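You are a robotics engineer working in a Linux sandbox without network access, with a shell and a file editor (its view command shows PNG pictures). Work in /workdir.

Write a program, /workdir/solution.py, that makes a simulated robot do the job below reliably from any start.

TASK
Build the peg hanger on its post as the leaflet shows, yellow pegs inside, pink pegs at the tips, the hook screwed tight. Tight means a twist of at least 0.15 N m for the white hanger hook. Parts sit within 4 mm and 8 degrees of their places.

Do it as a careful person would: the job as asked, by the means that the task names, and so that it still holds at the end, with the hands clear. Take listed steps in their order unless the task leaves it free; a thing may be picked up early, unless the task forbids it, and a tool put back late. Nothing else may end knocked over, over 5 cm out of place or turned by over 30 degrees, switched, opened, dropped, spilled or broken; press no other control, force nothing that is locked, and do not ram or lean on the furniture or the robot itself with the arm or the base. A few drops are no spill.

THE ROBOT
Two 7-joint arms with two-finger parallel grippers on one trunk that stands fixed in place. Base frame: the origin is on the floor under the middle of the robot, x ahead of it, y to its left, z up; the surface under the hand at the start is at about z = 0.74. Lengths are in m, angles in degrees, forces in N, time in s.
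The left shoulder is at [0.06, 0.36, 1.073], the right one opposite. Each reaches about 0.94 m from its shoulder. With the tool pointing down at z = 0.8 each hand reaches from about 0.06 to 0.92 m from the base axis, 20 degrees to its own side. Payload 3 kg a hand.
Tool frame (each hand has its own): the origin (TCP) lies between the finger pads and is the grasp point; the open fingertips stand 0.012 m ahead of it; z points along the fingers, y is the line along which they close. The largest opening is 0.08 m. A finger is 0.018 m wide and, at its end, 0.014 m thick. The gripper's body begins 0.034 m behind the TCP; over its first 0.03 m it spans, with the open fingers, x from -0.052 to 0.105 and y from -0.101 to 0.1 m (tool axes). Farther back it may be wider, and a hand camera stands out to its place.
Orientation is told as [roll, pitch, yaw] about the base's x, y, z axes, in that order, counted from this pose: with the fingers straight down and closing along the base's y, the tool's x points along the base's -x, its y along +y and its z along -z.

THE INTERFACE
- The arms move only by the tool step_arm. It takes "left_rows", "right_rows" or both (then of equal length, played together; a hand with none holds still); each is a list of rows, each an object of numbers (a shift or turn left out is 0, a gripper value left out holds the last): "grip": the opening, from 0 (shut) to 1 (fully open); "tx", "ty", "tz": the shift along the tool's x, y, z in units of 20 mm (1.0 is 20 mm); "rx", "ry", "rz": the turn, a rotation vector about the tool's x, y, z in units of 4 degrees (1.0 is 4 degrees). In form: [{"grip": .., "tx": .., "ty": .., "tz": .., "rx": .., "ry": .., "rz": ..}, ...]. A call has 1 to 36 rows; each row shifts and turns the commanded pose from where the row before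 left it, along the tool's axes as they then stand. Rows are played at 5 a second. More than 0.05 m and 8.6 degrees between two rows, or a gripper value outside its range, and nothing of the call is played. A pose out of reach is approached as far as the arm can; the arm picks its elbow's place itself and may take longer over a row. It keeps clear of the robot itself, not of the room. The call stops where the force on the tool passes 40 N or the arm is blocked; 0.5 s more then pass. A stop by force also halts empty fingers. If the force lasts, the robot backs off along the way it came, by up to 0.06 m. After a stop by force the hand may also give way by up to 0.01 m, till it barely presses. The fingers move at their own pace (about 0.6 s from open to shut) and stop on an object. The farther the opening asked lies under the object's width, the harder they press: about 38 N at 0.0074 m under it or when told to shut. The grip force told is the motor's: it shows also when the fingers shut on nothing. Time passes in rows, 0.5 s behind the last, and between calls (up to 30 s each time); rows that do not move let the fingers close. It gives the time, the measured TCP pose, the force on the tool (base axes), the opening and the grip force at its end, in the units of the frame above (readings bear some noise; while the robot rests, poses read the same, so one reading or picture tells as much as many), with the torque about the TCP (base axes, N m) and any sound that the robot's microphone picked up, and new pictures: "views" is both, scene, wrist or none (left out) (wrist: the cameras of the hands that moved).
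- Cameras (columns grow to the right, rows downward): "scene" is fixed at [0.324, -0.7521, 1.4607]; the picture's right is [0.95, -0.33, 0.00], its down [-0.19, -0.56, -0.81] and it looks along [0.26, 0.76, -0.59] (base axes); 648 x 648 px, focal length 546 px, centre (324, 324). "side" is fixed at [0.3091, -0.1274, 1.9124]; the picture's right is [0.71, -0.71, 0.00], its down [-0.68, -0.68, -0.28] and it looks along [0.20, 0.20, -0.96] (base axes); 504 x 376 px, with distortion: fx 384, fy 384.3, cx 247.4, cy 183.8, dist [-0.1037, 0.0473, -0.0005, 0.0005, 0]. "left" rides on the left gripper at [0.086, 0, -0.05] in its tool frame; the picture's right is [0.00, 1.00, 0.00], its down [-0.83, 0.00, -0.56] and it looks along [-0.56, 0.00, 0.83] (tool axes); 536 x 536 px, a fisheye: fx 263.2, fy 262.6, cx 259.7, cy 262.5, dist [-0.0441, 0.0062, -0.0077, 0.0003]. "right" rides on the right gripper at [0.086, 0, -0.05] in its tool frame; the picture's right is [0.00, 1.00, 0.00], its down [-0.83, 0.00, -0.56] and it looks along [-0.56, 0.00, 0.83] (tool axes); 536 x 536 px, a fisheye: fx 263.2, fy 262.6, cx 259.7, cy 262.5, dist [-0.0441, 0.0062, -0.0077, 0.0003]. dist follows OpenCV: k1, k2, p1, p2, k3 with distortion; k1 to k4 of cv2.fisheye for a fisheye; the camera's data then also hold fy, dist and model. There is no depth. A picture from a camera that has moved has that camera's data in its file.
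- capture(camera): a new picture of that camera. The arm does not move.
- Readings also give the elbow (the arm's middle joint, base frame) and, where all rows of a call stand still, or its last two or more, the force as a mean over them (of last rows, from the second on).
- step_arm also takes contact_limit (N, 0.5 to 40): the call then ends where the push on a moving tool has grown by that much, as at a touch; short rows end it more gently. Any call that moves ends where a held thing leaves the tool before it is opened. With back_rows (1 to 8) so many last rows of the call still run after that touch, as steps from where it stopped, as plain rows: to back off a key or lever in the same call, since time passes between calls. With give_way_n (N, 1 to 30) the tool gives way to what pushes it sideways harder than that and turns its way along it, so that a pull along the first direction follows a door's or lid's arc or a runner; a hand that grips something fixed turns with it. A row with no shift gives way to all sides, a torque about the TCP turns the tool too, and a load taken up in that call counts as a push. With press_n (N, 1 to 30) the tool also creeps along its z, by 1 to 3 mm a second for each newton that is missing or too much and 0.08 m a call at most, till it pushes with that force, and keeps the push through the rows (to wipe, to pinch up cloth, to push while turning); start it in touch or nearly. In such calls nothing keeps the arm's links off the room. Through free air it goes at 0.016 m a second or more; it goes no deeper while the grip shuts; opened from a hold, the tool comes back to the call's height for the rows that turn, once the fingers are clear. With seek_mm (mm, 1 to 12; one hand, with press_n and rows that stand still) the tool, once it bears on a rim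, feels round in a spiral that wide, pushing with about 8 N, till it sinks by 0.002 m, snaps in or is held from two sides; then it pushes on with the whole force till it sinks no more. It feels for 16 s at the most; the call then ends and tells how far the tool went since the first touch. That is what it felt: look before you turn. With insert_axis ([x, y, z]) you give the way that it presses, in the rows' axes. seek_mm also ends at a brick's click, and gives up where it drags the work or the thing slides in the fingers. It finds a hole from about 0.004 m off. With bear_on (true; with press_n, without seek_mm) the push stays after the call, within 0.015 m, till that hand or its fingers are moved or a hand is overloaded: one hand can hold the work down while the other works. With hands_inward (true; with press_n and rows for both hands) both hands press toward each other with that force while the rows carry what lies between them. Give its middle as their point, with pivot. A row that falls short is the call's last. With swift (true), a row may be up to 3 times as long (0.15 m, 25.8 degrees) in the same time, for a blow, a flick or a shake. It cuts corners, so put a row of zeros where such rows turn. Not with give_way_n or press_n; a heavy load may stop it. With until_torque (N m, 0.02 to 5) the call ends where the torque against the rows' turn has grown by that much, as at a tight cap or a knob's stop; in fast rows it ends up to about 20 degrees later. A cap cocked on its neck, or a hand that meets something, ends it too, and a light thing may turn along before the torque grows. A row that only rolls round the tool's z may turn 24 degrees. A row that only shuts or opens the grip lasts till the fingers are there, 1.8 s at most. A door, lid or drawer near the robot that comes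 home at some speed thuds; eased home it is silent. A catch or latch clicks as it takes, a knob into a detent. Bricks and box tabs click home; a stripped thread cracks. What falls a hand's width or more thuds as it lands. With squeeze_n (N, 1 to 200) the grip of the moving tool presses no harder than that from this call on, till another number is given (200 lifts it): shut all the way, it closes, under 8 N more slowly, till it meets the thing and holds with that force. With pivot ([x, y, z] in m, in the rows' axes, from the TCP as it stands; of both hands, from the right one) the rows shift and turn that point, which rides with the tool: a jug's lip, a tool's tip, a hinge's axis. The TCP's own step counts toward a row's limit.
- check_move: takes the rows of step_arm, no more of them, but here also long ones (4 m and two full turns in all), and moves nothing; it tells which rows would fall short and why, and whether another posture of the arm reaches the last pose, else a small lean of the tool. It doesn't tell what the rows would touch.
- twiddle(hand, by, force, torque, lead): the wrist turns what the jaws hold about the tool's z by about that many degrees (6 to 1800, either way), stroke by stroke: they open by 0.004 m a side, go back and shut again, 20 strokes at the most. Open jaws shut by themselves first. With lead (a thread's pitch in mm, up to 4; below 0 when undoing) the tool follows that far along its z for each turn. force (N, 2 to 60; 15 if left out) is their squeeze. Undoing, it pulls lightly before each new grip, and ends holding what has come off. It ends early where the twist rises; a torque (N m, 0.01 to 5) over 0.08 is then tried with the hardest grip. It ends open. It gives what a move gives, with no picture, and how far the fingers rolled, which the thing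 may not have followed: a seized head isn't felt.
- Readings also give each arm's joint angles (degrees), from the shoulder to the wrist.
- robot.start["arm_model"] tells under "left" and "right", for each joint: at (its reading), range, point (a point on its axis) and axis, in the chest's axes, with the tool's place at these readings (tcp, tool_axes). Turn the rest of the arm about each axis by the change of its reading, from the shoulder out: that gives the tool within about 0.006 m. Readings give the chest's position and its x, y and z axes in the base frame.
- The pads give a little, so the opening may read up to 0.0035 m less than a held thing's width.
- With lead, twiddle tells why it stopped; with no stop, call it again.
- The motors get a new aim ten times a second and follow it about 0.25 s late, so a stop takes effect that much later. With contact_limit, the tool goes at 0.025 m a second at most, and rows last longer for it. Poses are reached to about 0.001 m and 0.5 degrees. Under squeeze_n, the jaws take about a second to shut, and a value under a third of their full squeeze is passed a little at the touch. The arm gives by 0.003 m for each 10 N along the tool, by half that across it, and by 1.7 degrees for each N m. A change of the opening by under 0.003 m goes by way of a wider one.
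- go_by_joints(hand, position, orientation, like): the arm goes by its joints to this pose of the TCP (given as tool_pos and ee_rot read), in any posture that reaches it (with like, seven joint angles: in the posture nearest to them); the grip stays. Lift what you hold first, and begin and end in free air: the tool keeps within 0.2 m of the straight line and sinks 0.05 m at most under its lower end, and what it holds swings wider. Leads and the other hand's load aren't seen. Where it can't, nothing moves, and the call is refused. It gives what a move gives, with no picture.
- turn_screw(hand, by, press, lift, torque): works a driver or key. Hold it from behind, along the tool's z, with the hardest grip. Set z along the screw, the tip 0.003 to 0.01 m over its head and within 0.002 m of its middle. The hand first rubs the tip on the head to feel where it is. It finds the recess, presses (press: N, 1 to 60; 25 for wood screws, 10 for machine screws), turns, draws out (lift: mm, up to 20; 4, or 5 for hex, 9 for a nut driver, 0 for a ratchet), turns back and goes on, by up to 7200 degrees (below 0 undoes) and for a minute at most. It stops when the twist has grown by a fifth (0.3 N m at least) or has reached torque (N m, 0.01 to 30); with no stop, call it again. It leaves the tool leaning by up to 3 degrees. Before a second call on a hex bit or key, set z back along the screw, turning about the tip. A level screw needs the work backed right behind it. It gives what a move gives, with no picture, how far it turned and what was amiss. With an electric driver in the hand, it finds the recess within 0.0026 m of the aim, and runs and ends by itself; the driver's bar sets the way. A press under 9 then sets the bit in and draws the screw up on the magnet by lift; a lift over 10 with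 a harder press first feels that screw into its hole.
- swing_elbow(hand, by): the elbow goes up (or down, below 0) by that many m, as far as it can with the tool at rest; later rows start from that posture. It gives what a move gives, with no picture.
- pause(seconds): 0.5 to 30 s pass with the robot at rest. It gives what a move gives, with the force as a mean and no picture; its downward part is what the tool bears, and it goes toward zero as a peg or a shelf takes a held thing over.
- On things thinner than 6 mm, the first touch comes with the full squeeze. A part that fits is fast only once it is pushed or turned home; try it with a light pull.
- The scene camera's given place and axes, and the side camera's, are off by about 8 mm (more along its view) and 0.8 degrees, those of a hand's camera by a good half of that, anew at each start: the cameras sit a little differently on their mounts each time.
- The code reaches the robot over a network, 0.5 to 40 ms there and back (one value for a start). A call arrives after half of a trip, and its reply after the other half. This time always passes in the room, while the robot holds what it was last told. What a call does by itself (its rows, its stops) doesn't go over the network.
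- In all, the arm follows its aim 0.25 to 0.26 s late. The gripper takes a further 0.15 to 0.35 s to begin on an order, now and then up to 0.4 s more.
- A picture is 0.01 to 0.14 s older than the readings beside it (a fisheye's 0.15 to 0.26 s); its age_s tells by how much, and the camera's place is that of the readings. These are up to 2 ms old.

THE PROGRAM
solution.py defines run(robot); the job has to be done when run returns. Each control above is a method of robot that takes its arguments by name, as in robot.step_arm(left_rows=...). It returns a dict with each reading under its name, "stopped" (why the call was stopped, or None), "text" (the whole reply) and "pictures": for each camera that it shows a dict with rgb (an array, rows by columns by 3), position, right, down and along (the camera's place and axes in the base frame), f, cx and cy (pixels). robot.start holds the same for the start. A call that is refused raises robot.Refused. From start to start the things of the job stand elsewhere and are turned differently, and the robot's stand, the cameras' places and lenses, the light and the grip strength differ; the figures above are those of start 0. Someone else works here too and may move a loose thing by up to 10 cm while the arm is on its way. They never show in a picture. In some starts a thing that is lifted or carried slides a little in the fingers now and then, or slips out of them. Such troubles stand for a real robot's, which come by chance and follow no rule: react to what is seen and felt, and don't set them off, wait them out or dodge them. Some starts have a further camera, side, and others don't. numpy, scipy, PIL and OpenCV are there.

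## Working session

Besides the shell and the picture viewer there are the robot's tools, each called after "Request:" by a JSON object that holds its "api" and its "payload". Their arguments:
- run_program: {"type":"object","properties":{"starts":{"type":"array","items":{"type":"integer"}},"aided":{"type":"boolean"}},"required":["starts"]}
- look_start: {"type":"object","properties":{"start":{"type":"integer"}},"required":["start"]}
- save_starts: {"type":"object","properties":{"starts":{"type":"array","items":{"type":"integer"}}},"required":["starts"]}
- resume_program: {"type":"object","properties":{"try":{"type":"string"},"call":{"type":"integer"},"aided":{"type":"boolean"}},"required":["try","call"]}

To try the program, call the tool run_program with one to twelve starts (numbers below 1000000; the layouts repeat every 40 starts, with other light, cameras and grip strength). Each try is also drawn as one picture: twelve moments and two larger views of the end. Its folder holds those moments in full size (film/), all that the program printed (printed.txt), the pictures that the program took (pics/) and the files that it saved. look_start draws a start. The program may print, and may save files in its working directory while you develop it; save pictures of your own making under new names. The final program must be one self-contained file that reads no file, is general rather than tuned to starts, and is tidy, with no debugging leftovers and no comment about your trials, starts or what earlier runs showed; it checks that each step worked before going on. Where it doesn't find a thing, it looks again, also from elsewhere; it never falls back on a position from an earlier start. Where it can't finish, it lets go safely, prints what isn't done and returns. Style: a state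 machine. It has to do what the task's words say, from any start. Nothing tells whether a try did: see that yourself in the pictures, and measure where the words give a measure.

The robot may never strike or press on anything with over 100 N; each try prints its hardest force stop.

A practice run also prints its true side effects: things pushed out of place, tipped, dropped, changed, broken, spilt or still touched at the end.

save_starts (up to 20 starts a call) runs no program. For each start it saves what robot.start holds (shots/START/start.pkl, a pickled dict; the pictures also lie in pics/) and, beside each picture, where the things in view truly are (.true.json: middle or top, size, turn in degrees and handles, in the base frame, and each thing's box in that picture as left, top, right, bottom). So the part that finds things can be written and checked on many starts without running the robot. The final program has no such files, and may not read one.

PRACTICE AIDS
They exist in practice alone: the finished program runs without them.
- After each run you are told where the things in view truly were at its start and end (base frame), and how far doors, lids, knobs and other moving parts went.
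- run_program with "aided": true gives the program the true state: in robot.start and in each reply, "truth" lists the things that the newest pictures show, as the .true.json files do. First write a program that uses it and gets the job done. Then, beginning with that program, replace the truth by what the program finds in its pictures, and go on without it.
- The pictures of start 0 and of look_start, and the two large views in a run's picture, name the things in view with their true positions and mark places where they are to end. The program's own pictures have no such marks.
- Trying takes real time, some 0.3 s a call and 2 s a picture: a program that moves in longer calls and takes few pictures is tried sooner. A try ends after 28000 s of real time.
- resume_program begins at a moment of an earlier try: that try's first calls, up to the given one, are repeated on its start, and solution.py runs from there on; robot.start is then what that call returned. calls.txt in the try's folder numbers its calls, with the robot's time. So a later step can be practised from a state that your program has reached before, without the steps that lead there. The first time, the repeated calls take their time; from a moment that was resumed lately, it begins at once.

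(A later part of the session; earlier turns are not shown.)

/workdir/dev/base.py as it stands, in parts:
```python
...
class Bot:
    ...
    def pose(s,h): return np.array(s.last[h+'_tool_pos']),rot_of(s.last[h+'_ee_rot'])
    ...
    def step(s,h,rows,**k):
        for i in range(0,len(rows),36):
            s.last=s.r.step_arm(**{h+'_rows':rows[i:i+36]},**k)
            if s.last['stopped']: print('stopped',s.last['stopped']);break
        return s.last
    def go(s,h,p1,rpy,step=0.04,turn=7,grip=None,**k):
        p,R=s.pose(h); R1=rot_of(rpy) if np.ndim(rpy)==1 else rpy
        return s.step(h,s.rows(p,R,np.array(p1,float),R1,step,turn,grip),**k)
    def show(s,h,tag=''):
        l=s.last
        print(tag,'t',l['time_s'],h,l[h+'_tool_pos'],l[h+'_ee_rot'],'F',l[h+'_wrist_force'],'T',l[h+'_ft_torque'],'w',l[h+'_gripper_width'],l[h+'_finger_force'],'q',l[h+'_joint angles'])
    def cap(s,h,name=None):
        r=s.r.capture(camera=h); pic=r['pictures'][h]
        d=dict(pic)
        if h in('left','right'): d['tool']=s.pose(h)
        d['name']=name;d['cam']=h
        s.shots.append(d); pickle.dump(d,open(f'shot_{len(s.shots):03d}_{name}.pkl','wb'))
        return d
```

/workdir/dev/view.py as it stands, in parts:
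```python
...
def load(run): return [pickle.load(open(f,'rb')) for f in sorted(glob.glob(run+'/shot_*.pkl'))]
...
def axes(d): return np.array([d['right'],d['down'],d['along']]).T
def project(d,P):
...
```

View /workdir/dev/a.png

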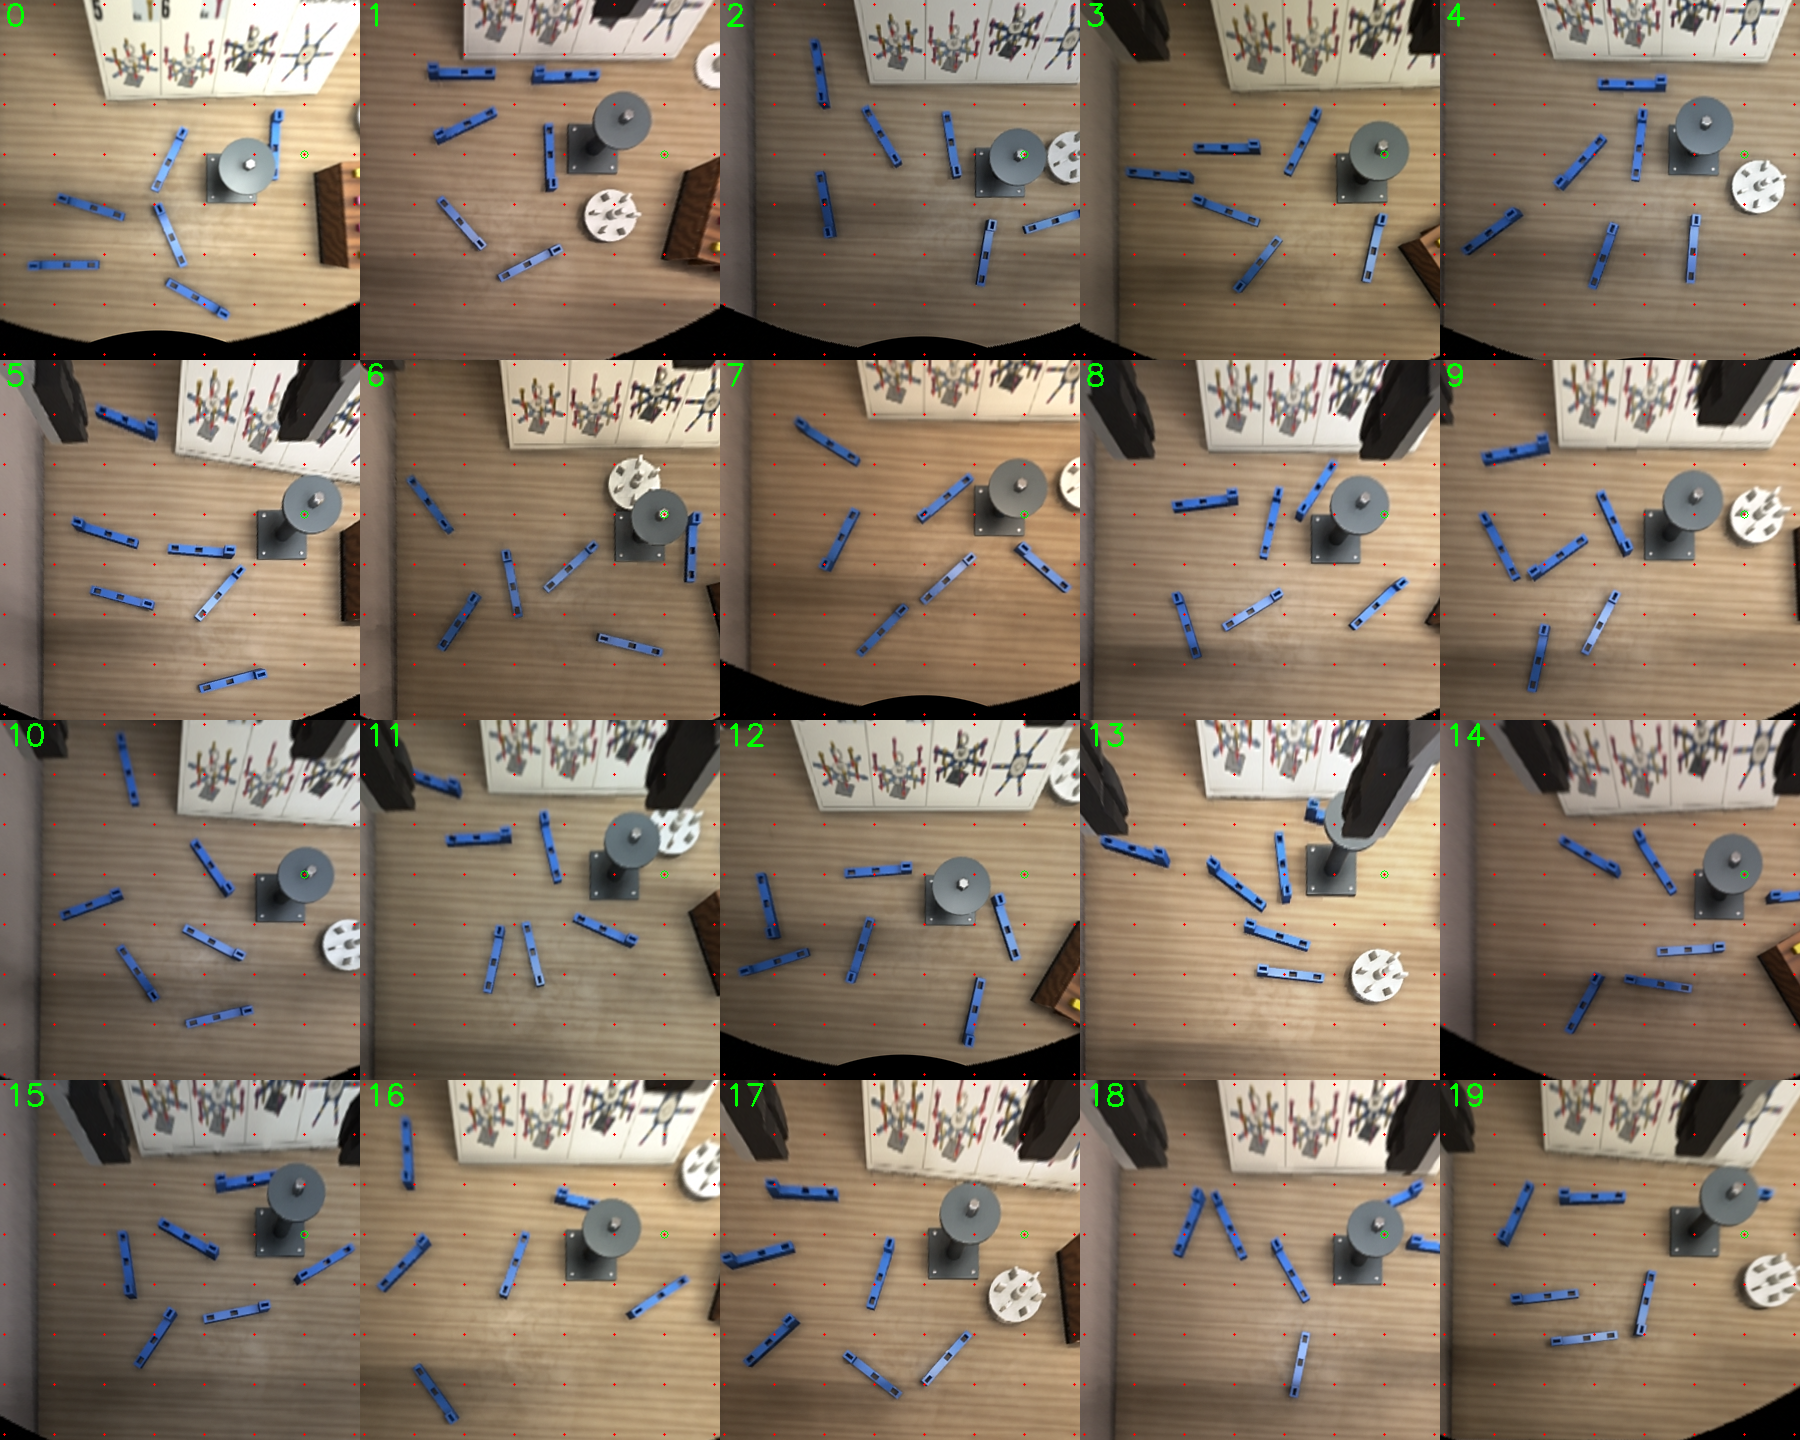

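```bash
cd /workdir; python3 -c "
import pickle, numpy as np
for s in range(20):
    d=pickle.load(open(f'shots/{s}/start.pkl','rb'))
    m=d['arm_model'];L=d['pictures']['left'];R=d['pictures']['right']
    print(s,d['chest position'],m['left']['point'][0],m['right']['point'][0],L['rgb'].shape,L['f'],L['cx'],L['cy'],L.get('model'),R['f'],R.get('model'),np.round(L['position']-d['left_tool_pos'],4),np.round(R['position']-d['right_tool_pos'],4),np.round(L['along'],3))
"
cat dev/base.py > solution.py; cat >> solution.py <<'EOF'
def ring(b,h,c,z,name,views):
    for yaw,pitch,back,dz in views:
        d=np.array([np.cos(np.radians(yaw)),np.sin(np.radians(yaw))])
        b.go(h,[*(np.array(c)-back*d),z+dz],[0,pitch,yaw]); b.cap(h,name)
    b.show(h,name)
def run(robot):
    b=Bot(robot)
    b.go('right',[0.5,-0.4,1.05],[0,0,0])
    V=[(0,0,0,0.05),(0,0,0,0),(-60,0,0,0),(-120,0,0,0),(-60,0,0.03,0),(0,0,0.03,0),(60,0,0,0),(90,0,0.02,0),(0,0,-0.04,0.02)]
    b.go('left',[0.655,0.145,1.0],[0,0,0])
    ring(b,'left',(0.655,0.145),0.875,'post',V)
    b.go('left',[0.546,0.272,0.92],[0,0,0])
    ring(b,'left',(0.546,0.272),0.80,'arm',[(23,0,0,0.03),(23,0,-0.05,0),(23,0,0,0),(-20,0,0,0),(-67,0,0,0),(-67,0,0.03,-0.01),(-120,0,0,0.02),(-157,0,0,0.04)])
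    b.go('left',[0.5,0.3,0.95],[0,0,-100]);b.go('left',[0.5,0.4,1.05],[0,0,0])
    b.go('right',[0.777,-0.142,0.95],[0,0,0])
    ring(b,'right',(0.777,-0.142),0.815,'hub',[(0,0,0,0.05),(0,0,0,0),(-30,0,0,0),(-60,0,0,0),(-30,0,0.03,0),(0,0,-0.04,0.02),(30,0,0,0.03)])
    b.go('right',[0.777,-0.142,0.95],[0,0,0]); b.go('right',[0.77,-0.29,0.95],[0,0,0])
    ring(b,'right',(0.815,-0.28),0.87,'hook',[(0,0,0,0.03),(0,0,0.04,0),(45,0,0.04,0),(90,0,0.04,0),(90,0,0.08,-0.04),(45,0,0.08,-0.04),(0,0,0.08,-0.04)])
    b.go('right',[0.7,-0.29,0.95],[0,0,0]); b.go('right',[0.565,-0.149,0.95],[0,0,0])
    ring(b,'right',(0.565,-0.149),0.85,'pegs',[(0,0,0,0.03),(0,0,0,0),(45,0,0,0),(94,0,0,0),(135,0,0,0),(180,0,0,0),(94,0,0,0.03)])
    b.go('right',[0.565,-0.149,0.85],[0,0,94],grip=0.4); b.go('right',[0.565,-0.149,0.83],[0,0,94]);b.cap('right','peg');b.show('right')
    b.go('right',[0.565,-0.149,0.818],[0,0,94],step=0.005);b.cap('right','peg');b.show('right')
    b.go('right',[0.565,-0.149,0.80],[0,0,94],step=0.002,contact_limit=3);b.cap('right','peg');b.show('right')
    b.step('right',[dict(tz=-0.05)]);b.show('right')
    b.step('right',[dict(grip=0)]);b.show('right');b.cap('right','peg')
    b.step('right',[dict(tz=-0.5)]*8);b.show('right');b.cap('right','peg')
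    b.step('right',[dict(tz=-0.5)]*4);b.show('right');b.cap('right','peg')
    b.step('right',[dict(tz=0.5)]*5);b.show('right');b.cap('right','peg')
    b.step('right',[dict(tz=0.1)]*36,contact_limit=4);b.show('right');b.cap('right','peg')
    b.step('right',[dict(grip=0.4)]);b.show('right');
    b.step('right',[dict(tz=-1)]*4);b.show('right')
EOF
```

```text
0 [-0.0, 0.0001, 1.0731] [0.06, 0.36, 0.0] [0.06, -0.36, 0.0] (536, 536, 3) 263.2 259.7 262.5 fisheye 263.2 fisheye [-0.0863  0.0001  0.0504] [-0.0864 -0.0014  0.0509] [ 0.563  0.002 -0.826]
1 [-0.0, -0.0001, 1.073] [0.06, 0.36, 0.0] [0.06, -0.36, 0.0] (536, 536, 3) 263.2 259.7 262.5 fisheye 263.2 fisheye [-0.0864 -0.0003  0.0506] [-0.0847  0.0005  0.0509] [ 0.563  0.    -0.826]
2 [-0.0002, -0.0001, 1.0731] [0.06, 0.36, 0.0] [0.06, -0.36, 0.0] (536, 536, 3) 263.2 259.7 262.5 fisheye 263.2 fisheye [-0.0857  0.0001  0.0503] [-0.088   0.0004  0.0509] [ 0.563  0.    -0.826]
3 [0.0001, -0.0001, 1.0731] [0.06, 0.36, 0.0] [0.06, -0.36, 0.0] (536, 536, 3) 263.2 259.7 262.5 fisheye 263.2 fisheye [-0.0865  0.0002  0.0503] [-0.0844  0.0002  0.0508] [ 0.562 -0.001 -0.827]
4 [-0.0, -0.0001, 1.073] [0.06, 0.36, 0.0] [0.06, -0.36, 0.0] (536, 536, 3) 263.2 259.7 262.5 fisheye 263.2 fisheye [-0.0863  0.0004  0.0503] [-0.0853 -0.0009  0.0506] [ 0.561  0.001 -0.828]
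5 [-0.0002, 0.0, 1.0731] [0.06, 0.36, 0.0] [0.06, -0.36, 0.0] (536, 536, 3) 263.2 259.7 262.5 fisheye 263.2 fisheye [-0.0863  0.0004  0.0506] [-0.0857 -0.0013  0.0512] [ 0.562 -0.002 -0.827]
6 [-0.0001, -0.0001, 1.073] [0.06, 0.36, 0.0] [0.06, -0.36, 0.0] (536, 536, 3) 263.2 259.7 262.5 fisheye 263.2 fisheye [-0.0858 -0.0001  0.0501] [-0.0876  0.0003  0.0512] [ 0.562  0.001 -0.827]
7 [0.0002, 0.0001, 1.0731] [0.06, 0.36, 0.0] [0.06, -0.36, 0.0] (536, 536, 3) 263.2 259.7 262.5 fisheye 263.2 fisheye [-0.0864 -0.0001  0.0504] [-0.085   0.0013  0.0509] [ 0.562 -0.002 -0.827]
8 [0.0001, -0.0001, 1.073] [0.06, 0.36, 0.0] [0.06, -0.36, 0.0] (536, 536, 3) 263.2 259.7 262.5 fisheye 263.2 fisheye [-0.0859 -0.0001  0.0508] [-0.087   0.0006  0.0508] [ 0.563 -0.    -0.827]
9 [0.0, -0.0001, 1.0729] [0.06, 0.36, 0.0] [0.06, -0.36, 0.0] (536, 536, 3) 263.2 259.7 262.5 fisheye 263.2 fisheye [-0.0859  0.0001  0.0502] [-0.0872  0.0006  0.051 ] [ 0.562 -0.001 -0.827]
10 [0.0, 0.0, 1.0728] [0.06, 0.36, 0.0] [0.06, -0.36, 0.0] (536, 536, 3) 263.2 259.7 262.5 fisheye 263.2 fisheye [-0.0867  0.0001  0.0505] [-0.0842 -0.0003  0.0514] [ 0.561 -0.001 -0.828]
11 [-0.0, -0.0, 1.073] [0.06, 0.36, 0.0] [0.06, -0.36, 0.0] (536, 536, 3) 263.2 259.7 262.5 fisheye 263.2 fisheye [-0.0865  0.0002  0.0505] [-0.0869 -0.0012  0.0509] [ 0.561 -0.001 -0.828]
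12 [0.0001, -0.0001, 1.073] [0.06, 0.36, 0.0] [0.06, -0.36, 0.0] (536, 536, 3) 263.2 259.7 262.5 fisheye 263.2 fisheye [-0.0861  0.0002  0.0505] [-0.0876 -0.0003  0.0509] [ 0.563  0.    -0.826]
13 [-0.0001, -0.0001, 1.0731] [0.06, 0.36, 0.0] [0.06, -0.36, 0.0] (536, 536, 3) 263.2 259.7 262.5 fisheye 263.2 fisheye [-0.0861 -0.0003  0.0504] [-0.0852 -0.0003  0.051 ] [ 0.563 -0.    -0.826]
14 [-0.0, -0.0, 1.0731] [0.06, 0.36, 0.0] [0.06, -0.36, 0.0] (536, 536, 3) 263.2 259.7 262.5 fisheye 263.2 fisheye [-0.0858  0.0003  0.0504] [-0.0877 -0.0005  0.0509] [ 0.562 -0.    -0.827]
15 [-0.0, 0.0002, 1.0729] [0.06, 0.36, 0.0] [0.06, -0.36, 0.0] (536, 536, 3) 263.2 259.7 262.5 fisheye 263.2 fisheye [-0.0866  0.0003  0.0504] [-0.0855 -0.0011  0.0509] [ 0.563  0.    -0.826]
16 [0.0, -0.0002, 1.0731] [0.06, 0.36, 0.0] [0.06, -0.36, 0.0] (536, 536, 3) 263.2 259.7 262.5 fisheye 263.2 fisheye [-0.0864  0.      0.0504] [-0.0852  0.0016  0.0512] [ 0.562  0.001 -0.827]
17 [0.0, -0.0002, 1.0731] [0.06, 0.36, 0.0] [0.06, -0.36, 0.0] (536, 536, 3) 263.2 259.7 262.5 fisheye 263.2 fisheye [-0.0864  0.0002  0.0506] [-0.0858 -0.0014  0.051 ] [ 0.561 -0.001 -0.828]
18 [0.0001, -0.0001, 1.073] [0.06, 0.36, 0.0] [0.06, -0.36, 0.0] (536, 536, 3) 263.2 259.7 262.5 fisheye 263.2 fisheye [-0.0858  0.0001  0.0506] [-0.0877  0.0009  0.0511] [ 0.561 -0.    -0.828]
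19 [-0.0001, -0.0001, 1.0731] [0.06, 0.36, 0.0] [0.06, -0.36, 0.0] (536, 536, 3) 263.2 259.7 262.5 fisheye 263.2 fisheye [-0.0863 -0.0004  0.0507] [-0.0868  0.0018  0.0512] [ 0.563  0.001 -0.827]
```

Request:
{"api": "run_program", "payload": {"starts": [0]}}

```text
start 0: the program ran to its end; ended at 108 s after 106 calls; force stops 0; side effects: none; picture: runs/004_start0/film.png
truly, at the start (base frame, m): white hanger hub middle [0.777, -0.142, 0.765], turned 111.0 degrees; blue hanger arm middle [0.546, 0.272, 0.75], turned -157.0 degrees; yellow hanger peg middle [0.513, -0.053, 0.778], turned -86.0 degrees; pink hanger peg middle [0.516, -0.103, 0.778], turned -86.0 degrees; blue hanger arm middle [0.422, 0.221, 0.75], turned 61.0 degrees; yellow hanger peg middle [0.565, -0.149, 0.778], turned -86.0 degrees; pink hanger peg middle [0.559, -0.05, 0.778], turned -86.0 degrees; blue hanger arm middle [0.488, 0.482, 0.75], turned -90.0 degrees; yellow hanger peg middle [0.519, -0.152, 0.778], turned -86.0 degrees; pink hanger peg middle [0.562, -0.1, 0.778], turned -86.0 degrees; blue hanger arm middle [0.694, 0.275, 0.75], turned 154.0 degrees; yellow hanger peg middle [0.608, -0.097, 0.778], turned -86.0 degrees; pink hanger peg middle [0.605, -0.047, 0.778], turned -86.0 degrees; blue hanger arm middle [0.602, 0.428, 0.75], turned -107.0 degrees; yellow hanger peg middle [0.611, -0.147, 0.778], turned -86.0 degrees; pink hanger peg middle [0.657, -0.144, 0.778], turned -86.0 degrees
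truly, at the end (base frame, m): white hanger hub middle [0.777, -0.142, 0.765], turned 111.0 degrees; blue hanger arm middle [0.546, 0.272, 0.75], turned -157.0 degrees; yellow hanger peg middle [0.513, -0.052, 0.778], turned -86.0 degrees; pink hanger peg middle [0.516, -0.102, 0.778], turned -86.0 degrees; blue hanger arm middle [0.422, 0.221, 0.75], turned 61.0 degrees; yellow hanger peg middle [0.565, -0.149, 0.778], turned -86.0 degrees; pink hanger peg middle [0.559, -0.049, 0.778], turned -86.0 degrees; blue hanger arm middle [0.488, 0.482, 0.75], turned -90.0 degrees; yellow hanger peg middle [0.519, -0.152, 0.778], turned -87.0 degrees; pink hanger peg middle [0.562, -0.099, 0.778], turned -86.0 degrees; blue hanger arm middle [0.694, 0.275, 0.75], turned 154.0 degrees; yellow hanger peg middle [0.608, -0.096, 0.778], turned -86.0 degrees; pink hanger peg middle [0.605, -0.047, 0.778], turned -86.0 degrees; blue hanger arm middle [0.602, 0.428, 0.75], turned -107.0 degrees; yellow hanger peg middle [0.611, -0.146, 0.778], turned -86.0 degrees; pink hanger peg middle [0.657, -0.143, 0.778], turned -86.0 degrees
8] T [-0.02, 0.01, 0.0] w 0.0799 0.2 q [10.4, 52.2, 9.3, 73.0, -9.1, 55.6, -8.4]
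hook t 70.2 right [0.7346, -0.2794, 0.83] [-0.2, -0.1, -0.1] F [0.4, 1.5, -0.6] T [-0.01, 0.03, 0.03] w 0.0799 0.1 q [5.6, 40.4, 1.3, 96.3, -1.5, 43.2, 7.8]
pegs t 86.0 right [0.5655, -0.1488, 0.8804] [0.2, -0.1, 93.2] F [0.0, 1.2, -0.2] T [0.0, -0.01, 0.04] w 0.0799 0.0 q [-4.7, 18.8, 27.0, 127.4, -13.9, 36.6, -60.9]
 t 88.0 right [0.5646, -0.1492, 0.8302] [-0.1, 0.1, 94.2] F [0.5, -0.2, 0.7] T [0.01, -0.05, -0.02] w 0.0323 0.1 q [-2.0, 25.2, 23.5, 127.2, -19.6, 30.9, -57.8]
 t 89.2 right [0.565, -0.1488, 0.8182] [-0.1, 0.1, 94.2] F [0.8, 1.1, 0.5] T [0.03, 0.01, 0.02] w 0.0323 0.0 q [-1.3, 26.9, 22.5, 126.8, -20.7, 29.7, -57.0]
stopped stopped in row 4 (right hand): the force on the tool changed by as much as was asked; the commanded pose now lies on the row's line, as far along as the tool got
 t 90.7 right [0.565, -0.1494, 0.8143] [-0.1, 0.1, 94.2] F [0.1, 0.7, 0.6] T [0.01, 0.02, -0.02] w 0.0323 0.0 q [-1.1, 27.4, 22.2, 126.7, -21.1, 29.3, -56.8]
 t 91.5 right [0.565, -0.1494, 0.8152] [-0.1, 0.1, 94.2] F [0.3, -0.2, -0.3] T [-0.02, 0.04, 0.03] w 0.0323 0.1 q [-1.2, 27.2, 22.3, 126.8, -21.0, 29.4, -56.8]
 t 92.6 right [0.565, -0.1494, 0.8152] [-0.1, 0.1, 93.7] F [-0.3, -0.1, -0.3] T [-0.03, 0.03, 0.0] w 0.0131 37.8 q [-1.1, 27.2, 22.2, 126.8, -20.9, 29.3, -56.4]
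 t 94.8 right [0.565, -0.1485, 0.8943] [-0.1, 0.1, 93.7] F [1.4, 0.0, -0.2] T [-0.02, -0.02, -0.02] w 0.0131 38.1 q [-5.0, 16.9, 27.6, 127.5, -12.9, 38.1, -61.9]
 t 96.2 right [0.5653, -0.1491, 0.9348] [-0.1, 0.1, 93.7] F [0.5, 0.1, -0.5] T [0.0, 0.04, 0.01] w 0.0131 38.3 q [-6.3, 12.0, 29.3, 126.8, -8.8, 43.0, -64.8]
 t 97.8 right [0.5644, -0.1484, 0.8852] [-0.1, 0.1, 93.7] F [-0.1, 0.0, -0.6] T [0.0, -0.02, -0.01] w 0.0131 37.8 q [-4.5, 18.0, 27.0, 127.7, -13.8, 36.9, -61.3]
stopped stopped in row 36 (right hand): the force on the tool changed by as much as was asked; the commanded pose now lies on the row's line, as far along as the tool got
 t 105.8 right [0.5653, -0.149, 0.8151] [-0.1, 0.1, 93.7] F [0.3, -0.6, 0.3] T [0.04, 0.02, 0.01] w 0.0131 38.2 q [-0.8, 27.2, 22.0, 126.7, -20.8, 29.3, -56.5]
 t 107.0 right [0.5653, -0.149, 0.8151] [-0.1, 0.1, 93.7] F [0.6, 0.0, 0.3] T [-0.01, 0.03, 0.01] w 0.0321 0.0 q [-0.8, 27.2, 22.0, 126.7, -20.8, 29.3, -56.5]
 t 108.4 right [0.5644, -0.149, 0.8941] [0.1, 0.0, 93.7] F [-1.2, 1.0, -0.6] T [-0.01, 0.0, -0.01] w 0.0321 0.0 q [-5.0, 16.8, 27.5, 127.6, -12.5, 38.1, -62.3]
```

```bash
cd /workdir; python3 -c "
import sys; sys.path.insert(0,'dev')
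from view import *
S=load('runs/004_start0')
print([(i,s['name']) for i,s in enumerate(S)])
def crop(i,P,r=90,k=3):
    u,v=project(S[i],P).astype(int); im=cv2.copyMakeBorder(S[i]['rgb'],300,300,300,300,0)[v+300-r:v+300+r,u+300-r:u+300+r]
    im=cv2.resize(im[::-1,::-1,::-1],(450,450),interpolation=cv2.INTER_CUBIC); cv2.putText(im,str(i),(5,25),0,1,(0,255,0),2); return im
A=[crop(i,[0.655,0.145,0.82],110) for i in (1,2,5,6)]
B=[crop(i,[0.777,-0.142,0.76],110) for i in (18,19,20,21)]
C=[crop(i,[0.815,-0.28,0.78],90) for i in (26,27,28,29)]
D=[crop(i,S[i]['tool'][0]-[0,0,0.03],110) for i in (39,41,42,43)]
cv2.imwrite('dev/a.png',np.vstack([np.hstack(x) for x in (A,B,C,D)]))
"
```

```text
[(0, 'post'), (1, 'post'), (2, 'post'), (3, 'post'), (4, 'post'), (5, 'post'), (6, 'post'), (7, 'post'), (8, 'post'), (9, 'arm'), (10, 'arm'), (11, 'arm'), (12, 'arm'), (13, 'arm'), (14, 'arm'), (15, 'arm'), (16, 'arm'), (17, 'hub'), (18, 'hub'), (19, 'hub'), (20, 'hub'), (21, 'hub'), (22, 'hub'), (23, 'hub'), (24, 'hook'), (25, 'hook'), (26, 'hook'), (27, 'hook'), (28, 'hook'), (29, 'hook'), (30, 'hook'), (31, 'pegs'), (32, 'pegs'), (33, 'pegs'), (34, 'pegs'), (35, 'pegs'), (36, 'pegs'), (37, 'pegs'), (38, 'peg'), (39, 'peg'), (40, 'peg'), (41, 'peg'), (42, 'peg'), (43, 'peg'), (44, 'peg'), (45, 'peg')]
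```

View /workdir/dev/a.png

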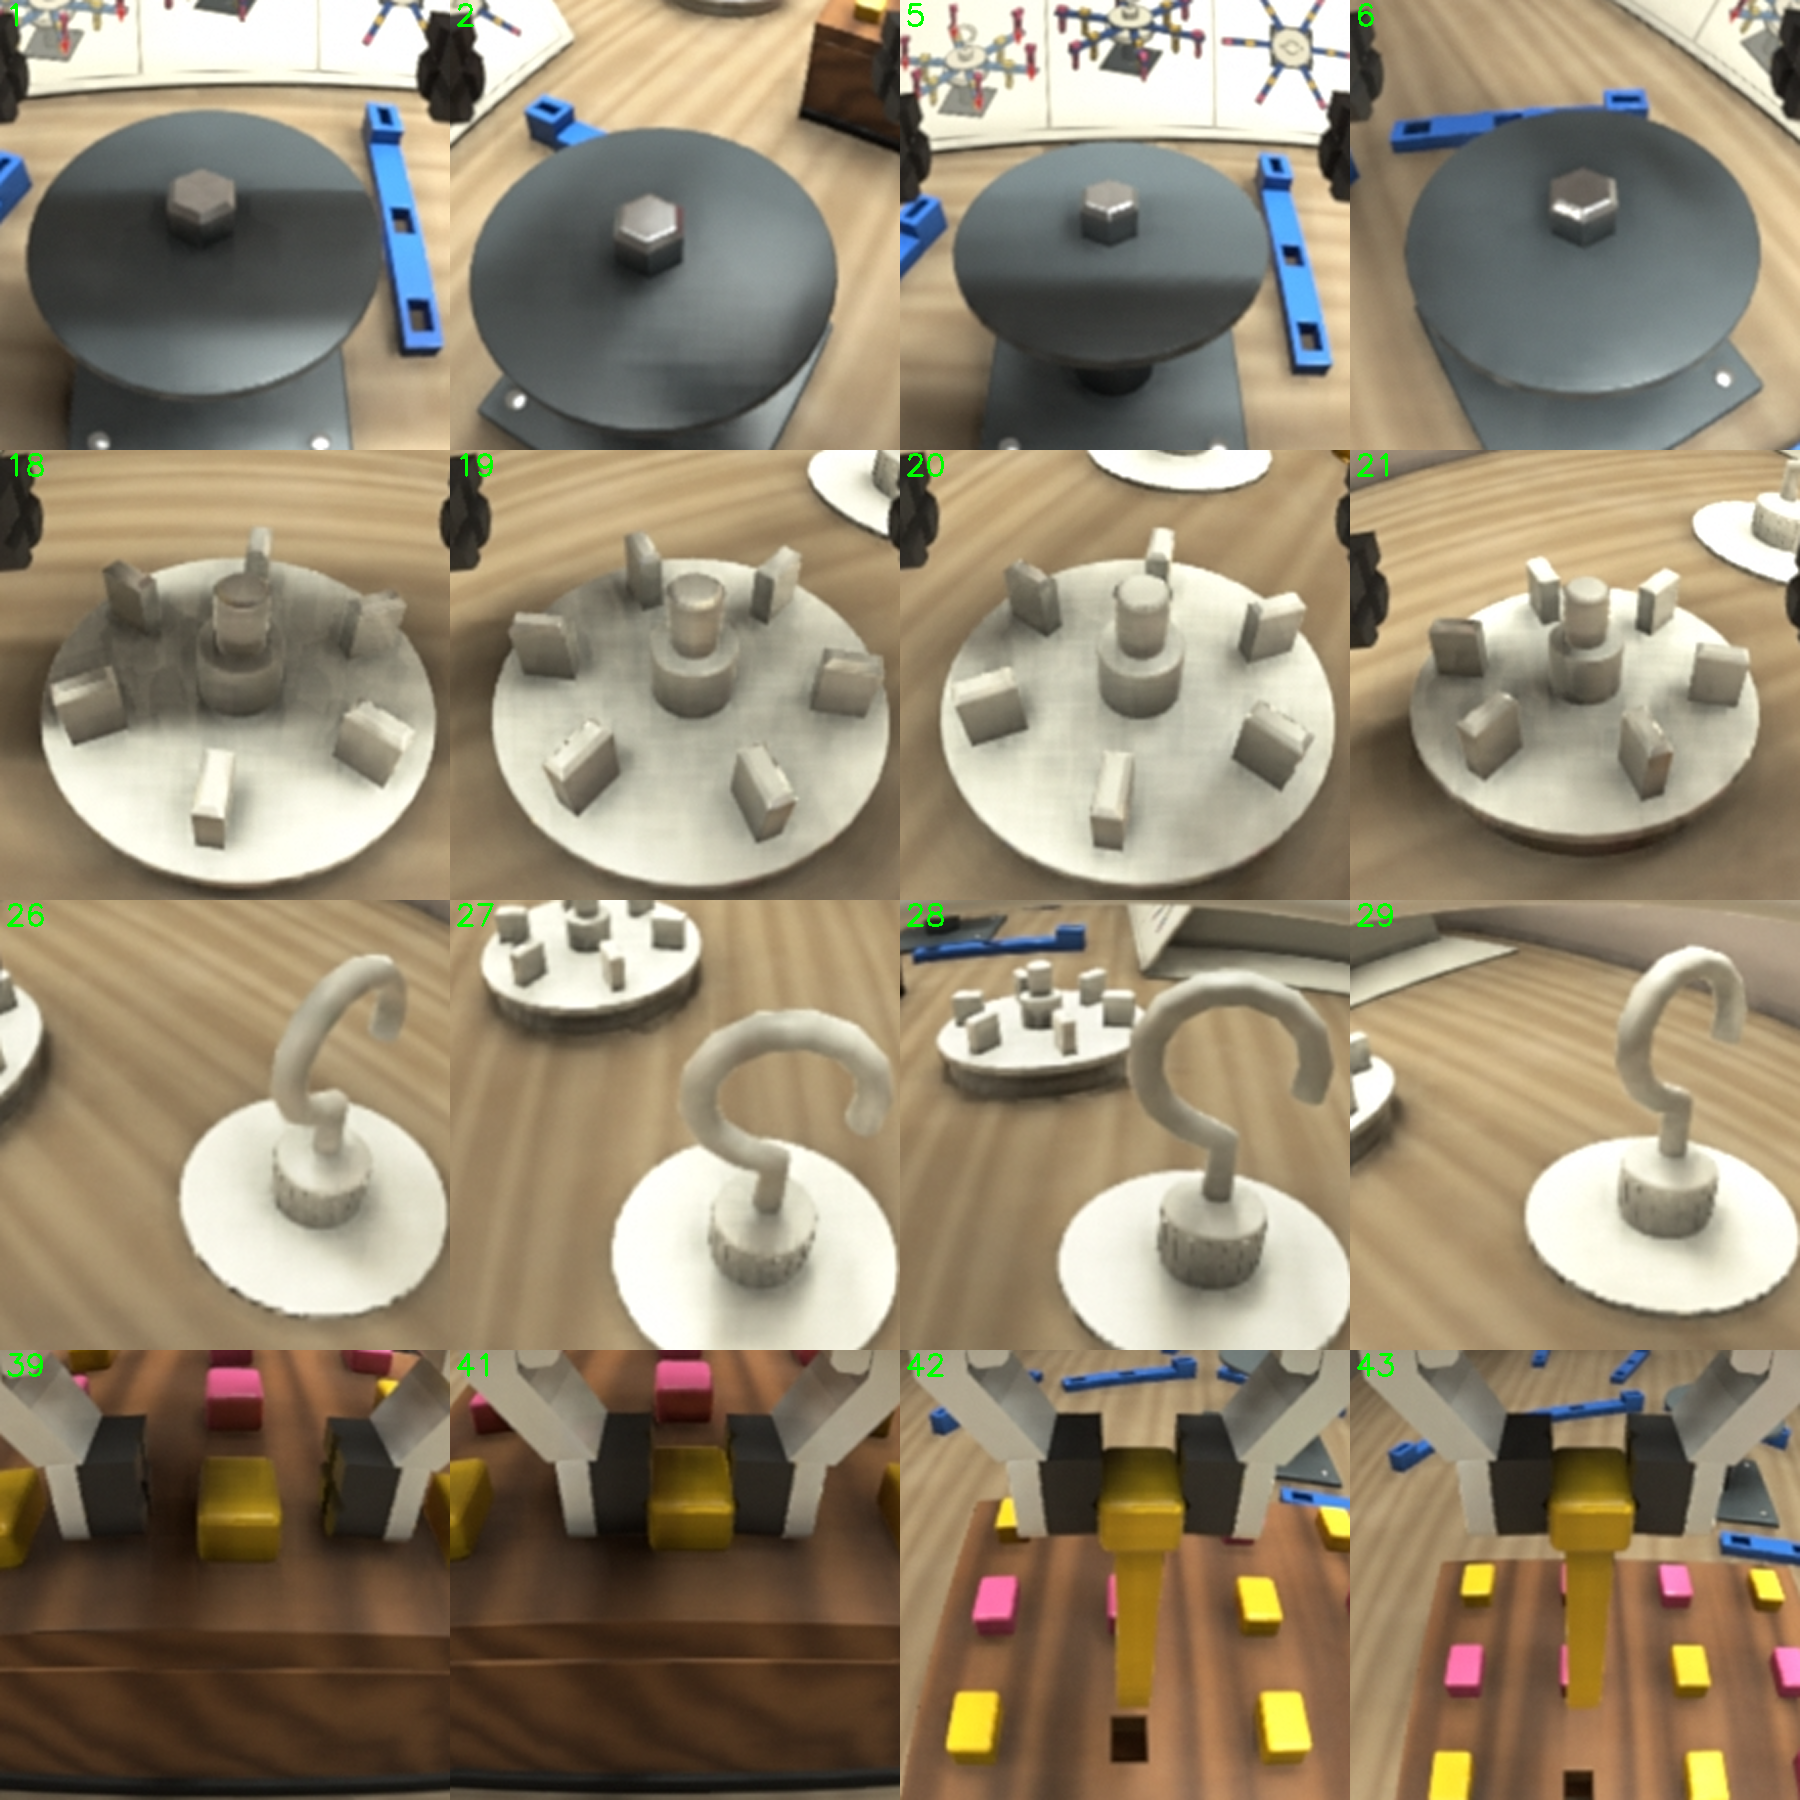

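```bash
cd /workdir; cat > dev/fit0.py <<'EOF'
import sys; sys.path.insert(0,'/workdir/dev')
from view import *
from scipy.spatial.transform import Rotation as Rot
from scipy.optimize import least_squares
from scipy.ndimage import map_coordinates, gaussian_filter1d
def rz(a): a=np.radians(a); return np.array([[np.cos(a),-np.sin(a),0],[np.sin(a),np.cos(a),0],[0,0,1]])
def corrected(d,c):
    e=dict(d); A=axes(d); B=A@Rot.from_rotvec(c[3:],degrees=True).as_matrix()
    e['position']=d['position']+A@(np.asarray(c[:3])/1000); e['right'],e['down'],e['along']=B.T; return e
class M:
    def __init__(s): s.P=[];s.T=[];s.S=[];s.L=[]
    def line(s,a,b,n,l=''):
        a,b=np.array(a,float),np.array(b,float);t=0.15+0.7*(np.arange(n)+.5)/n if n<8 else (np.arange(n)+1)/(n+1)
        s.P.append(a+t[:,None]*(b-a));s.T.append(np.tile((b-a)/np.linalg.norm(b-a),(n,1)));s.L+=[l]*n
    def loop(s,poly,z,n,l=''):
        for i in range(len(poly)): s.line([*poly[i-1],z],[*poly[i],z],n[i%len(n)] if np.ndim(n) else n,l)
    def solid(s,poly,z0,z1):
        poly=np.array(poly);e=poly-np.roll(poly,1,0);N=np.c_[e[:,1],-e[:,0]];N/=np.linalg.norm(N,axis=1)[:,None]
        N*=np.sign(((poly-poly.mean(0))*N).sum(1))[:,None]
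        s.S.append((np.r_[np.c_[N,0*N[:,0]],[[0,0,1],[0,0,-1]]],np.r_[(N*poly).sum(1),z1,-z0]))
    def prism(s,poly,z0,z1,n,nv=0,l='',bottom=True):
        s.loop(poly,z1,n,l+'top')
        if bottom:s.loop(poly,z0,n,l+'bot')
        if nv:
            for p in poly:s.line([*p,z0],[*p,z1],nv,l+'v')
        s.solid(poly,z0,z1)
    def circle(s,r,z,n,l=''):
        a=np.arange(n)*2*np.pi/n;s.P.append(np.c_[r*np.cos(a),r*np.sin(a),0*a+z]);s.T.append(np.c_[-np.sin(a),np.cos(a),0*a]);s.L+=[l]*n
    def cyl(s,r,z0,z1,n,l='',bottom=True,eye=None):
        s.circle(r,z1,n,l+'top')
        if bottom:s.circle(r,z0,n,l+'bot')
        if eye is not None:
            a=np.arctan2(eye[1],eye[0]);b=np.arccos(r/np.hypot(*eye[:2]))
            for q in(a-b,a+b):s.line([r*np.cos(q),r*np.sin(q),z0],[r*np.cos(q),r*np.sin(q),z1],5,l+'sil')
        s.solid(ngon(r,48),z0,z1)
    def done(s): s.P=np.vstack(s.P);s.T=np.vstack(s.T);s.L=np.array(s.L);return s
    def visible(s,eye):
        ok=np.ones(len(s.P),bool);D=eye-s.P
        for A,b in s.S:
            num=(b-0.15)-s.P@A.T;den=D@A.T;t=num/np.where(abs(den)<1e-9,1e-9,den)
            hi=np.minimum(np.where(den>=0,t,9).min(1),1);lo=np.maximum(np.where(den<0,t,-9).max(1),0);ok&=~(lo<hi)
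        return ok
def ngon(r,n,a0=0): a=np.radians(a0)+np.arange(n)*2*np.pi/n;return np.c_[r*np.cos(a),r*np.sin(a)]
def rect(x0,x1,w): return np.array([[x0,-w/2],[x1,-w/2],[x1,w/2],[x0,w/2]],float)
def place(model,p,d):
    d=corrected(d,[p[d['cam'][0]+k] for k in 'xyzabc'])
    o,R=model.pose(p,d);eye=R.T@(d['position']-o)*1000;m=model(p,eye)
    P=o+m.P@R.T/1000;uv=project(d,P);t=project(d,P+m.T@R.T*1e-4)-uv;ln=np.linalg.norm(t,axis=1);t/=ln[:,None]
    return m,eye,uv,np.c_[-t[:,1],t[:,0]]
def measure(d,uv,n,R):
    im=d['rgb'].astype(np.float32);s=np.arange(-R-2,R+2.01,.5);t=np.c_[n[:,1],-n[:,0]];pr=0
    for k in(-1,0,1):
        q=(uv[:,None]+s[None,:,None]*n[:,None]+k*t[:,None]).astype(np.float32);pr=pr+cv2.remap(im,q[...,0],q[...,1],cv2.INTER_CUBIC)/3
    g=np.linalg.norm(gaussian_filter1d(pr,1.2,axis=1,order=1),axis=2)*2
    pk=(g[:,1:-1]>g[:,2:])&(g[:,1:-1]>=g[:,:-2])&(abs(s[1:-1])<=R)
    sc=np.where(pk,np.sqrt(g[:,1:-1])*np.exp(-(s[1:-1]/R)**2),0);i=sc.argmax(1)+1;r=np.arange(len(i))
    a,b,c=g[r,i-1],g[r,i],g[r,i+1];off=s[i]+.5*.5*(a-c)/np.minimum(a-2*b+c,-1e-6)
    return off,np.where(sc.max(1)>0,b,0)
def fit(jobs,p,free,Rs=(8,5,3,2,1.5,1.5),verbose=True):
    for R in Rs:
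        obs=[]
        for model,d in jobs:
            m,eye,uv,n=place(model,p,d);ok=m.visible(eye)&(np.hypot(*(uv-[260,262]).T)<255)&(uv[:,1]<400)
            if hasattr(model,'keep'): ok&=model.keep(m,uv,d)
            off,g=measure(d,uv,n,R);ok&=g>5
            obs.append((ok,(uv+off[:,None]*n)[ok],n[ok],np.minimum(g[ok]/20,1)**.5))
        def res(x):
            q=dict(p);q.update(zip(free,x))
            return np.concatenate([((place(model,q,d)[2][ok]-t)*n).sum(1)*w for (model,d),(ok,t,n,w) in zip(jobs,obs)]+[(x-x0)*0.05])
        x0=np.array([p[k] for k in free],float);x=x0.copy()
        r=res(x);J=np.stack([(res(x+1e-2*e)-r)/1e-2 for e in np.eye(len(x))],1);dx=0*x
        for it in range(8):
            rr=r+J@dx;w=1/(1+(rr/max(R/4,.35))**2);H=J.T@(J*w[:,None]);dx=-np.linalg.solve(H,J.T@(w*r))
        p.update(zip(free,x+dx))
    sd=np.sqrt(np.diag(np.linalg.inv(H)))*0.3
    if verbose: print('n',len(r),'med',np.median(abs(rr)).round(3),' '.join(f'{k}={p[k]:.2f}±{s:.2f}' for k,s in zip(free,sd)))
    return p
def overlay(model,p,d,size=450,pad=12):
    m,eye,uv,n=place(model,p,d);ok=m.visible(eye);uv=uv[ok]
    c=(uv.min(0)+uv.max(0))/2;r=(uv.max(0)-uv.min(0)).max()/2+pad;k=size/2/r
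    A=np.array([[-k,0,size/2+k*c[0]],[0,-k,size/2+k*c[1]]]);im=cv2.warpAffine(d['rgb'][:,:,::-1].copy(),A,(size,size),flags=cv2.INTER_CUBIC)
    for q in uv: cv2.circle(im,tuple(((A[:,:2]@q+A[:,2])*16).astype(int)),20,(0,0,255),-1,cv2.LINE_AA,4)
    return im
def grid(ims,n,f='dev/a.png'):
    while len(ims)%n: ims.append(0*ims[0])
    cv2.imwrite(f,np.vstack([np.hstack(ims[i:i+n]) for i in range(0,len(ims),n)]))
def posed(k):
    def deco(f):
        f.pose=lambda p,d:(np.array([p[k+'X'],p[k+'Y'],p['Z']])/1000,rz(p[k+'A']));return f
    return deco
@posed('p')
def post(p,eye):
    m=M();m.prism(rect(-p['pw']/2,p['pw']/2,p['pw']),0,p['ph'],14,l='plate');m.cyl(p['cr'],p['ph'],p['dz']-p['dt'],0,eye=eye)
    m.cyl(p['dr'],p['dz']-p['dt'],p['dz'],72,'disc');m.prism(ngon(p['hr'],6,p['ha']),p['dz'],p['hz'],4,3,'hex');return m.done()
@posed('a')
def arm(p,eye):
    m=M();x0=-66;x1=x0+p['al'];xb=x0+p['bl']
    m.prism(rect(xb,x1,p['aw']),0,p['ah'],[4,20],2,'bar');m.prism(rect(x0,xb,p['bw']),0,p['bh'],5,4,'blk')
    m.loop(rect(x0+p['s0']-p['s0l']/2,x0+p['s0']+p['s0l']/2,p['s0w']),p['bh'],[2,5],'s0')
    for k in('s1','s2'):m.loop(rect(x0+p[k]-p['sl']/2,x0+p[k]+p['sl']/2,p['sw']),p['ah'],[3,5],k)
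    return m.done()
@posed('h')
def hub(p,eye):
    m=M();m.cyl(p['Hr'],p['Hz']-p['Ht'],p['Hz'],72,'disc');m.cyl(p['Br'],p['Hz'],p['Bz'],24,'boss',eye=eye);m.cyl(p['Sr'],p['Bz'],p['Sz'],16,'stud',eye=eye,bottom=False)
    for k in range(6):m.prism(rect(p['Tr']-p['Tl']/2,p['Tr']+p['Tl']/2,p['Tw'])@rz(60*k)[:2,:2].T,p['Hz'],p['Tz'],[2,4],4,'tab')
    return m.done()
@posed('k')
def hook(p,eye):
    m=M();m.cyl(p['Kr'],0,p['Kz'],72,'disc',bottom=False);m.cyl(p['Nr'],p['Kz'],p['Nz'],24,'nut',eye=eye)
    a=np.radians(np.linspace(-15,235,30));C=np.c_[p['Rx']+p['Rr']*np.cos(a),0*a,p['Rz']+p['Rr']*np.sin(a)];T=np.c_[-np.sin(a),0*a,np.cos(a)]
    zs=np.linspace(p['Nz']+3,p['Nz']+12,4);C=np.r_[C,np.c_[0*zs,0*zs,zs]];T=np.r_[T,np.tile([0,0,1.],(4,1))]
    N=np.cross(T,eye-C);N/=np.linalg.norm(N,axis=1)[:,None]
    for sg in(-1,1):m.P.append(C+sg*p['Rw']*N);m.T.append(T);m.L+=['ring']*len(C)
    return m.done()
P0=dict(Z=740,pX=655,pY=145,pA=0,pw=100,ph=5,cr=14,dz=80,dt=3,dr=48,hr=9,ha=0,hz=90,aX=546,aY=272,aA=-157,al=132,bl=20,aw=16,ah=10,bw=16,bh=20,s0=10,s0l=13,s0w=6,s1=68,s2=120,sl=15,sw=9,
 hX=777,hY=-142,hA=111,Hr=50,Hz=16,Ht=4,Br=10,Bz=32,Sr=6,Sz=50,Tr=36,Tl=12,Tw=5,Tz=32,kX=815,kY=-290,kA=0,Kr=45,Kz=3,Nr=14,Nz=20,Rx=0,Rr=22,Rz=60,Rw=4)
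for h in'lr':
    for k in'xyzabc':P0[h+k]=0.
EOF
python3 -c "
import sys; sys.path.insert(0,'dev')
from fit0 import *
S=load('runs/004_start0')
for h in ('left','right'):
    X=np.array([np.r_[d['tool'][1].T@(d['position']-d['tool'][0])*1000,Rot.from_matrix(d['tool'][1].T@axes(d)).as_euler('zxy',degrees=True)] for d in S if d['cam']==h]);print(X.mean(0).round(2),X.std(0).round(3))
p=dict(P0)
grid([overlay(post,p,S[i]) for i in (0,2,5,7)]+[overlay(arm,p,S[i]) for i in (9,11,13,16)]+[overlay(hub,p,S[i]) for i in (17,18,20,21)]+[overlay(hook,p,S[i]) for i in (24,26,27,28)],4)
"
```

```text
[ 8.627e+01  1.300e-01 -5.049e+01  8.999e+01 -7.000e-02 -3.421e+01] [0.266 0.292 0.212 0.051 0.063 0.075]
[ 8.694e+01 -4.600e-01 -5.101e+01  8.996e+01 -5.000e-02 -3.428e+01] [0.748 0.938 0.166 0.039 0.077 0.05 ]
```

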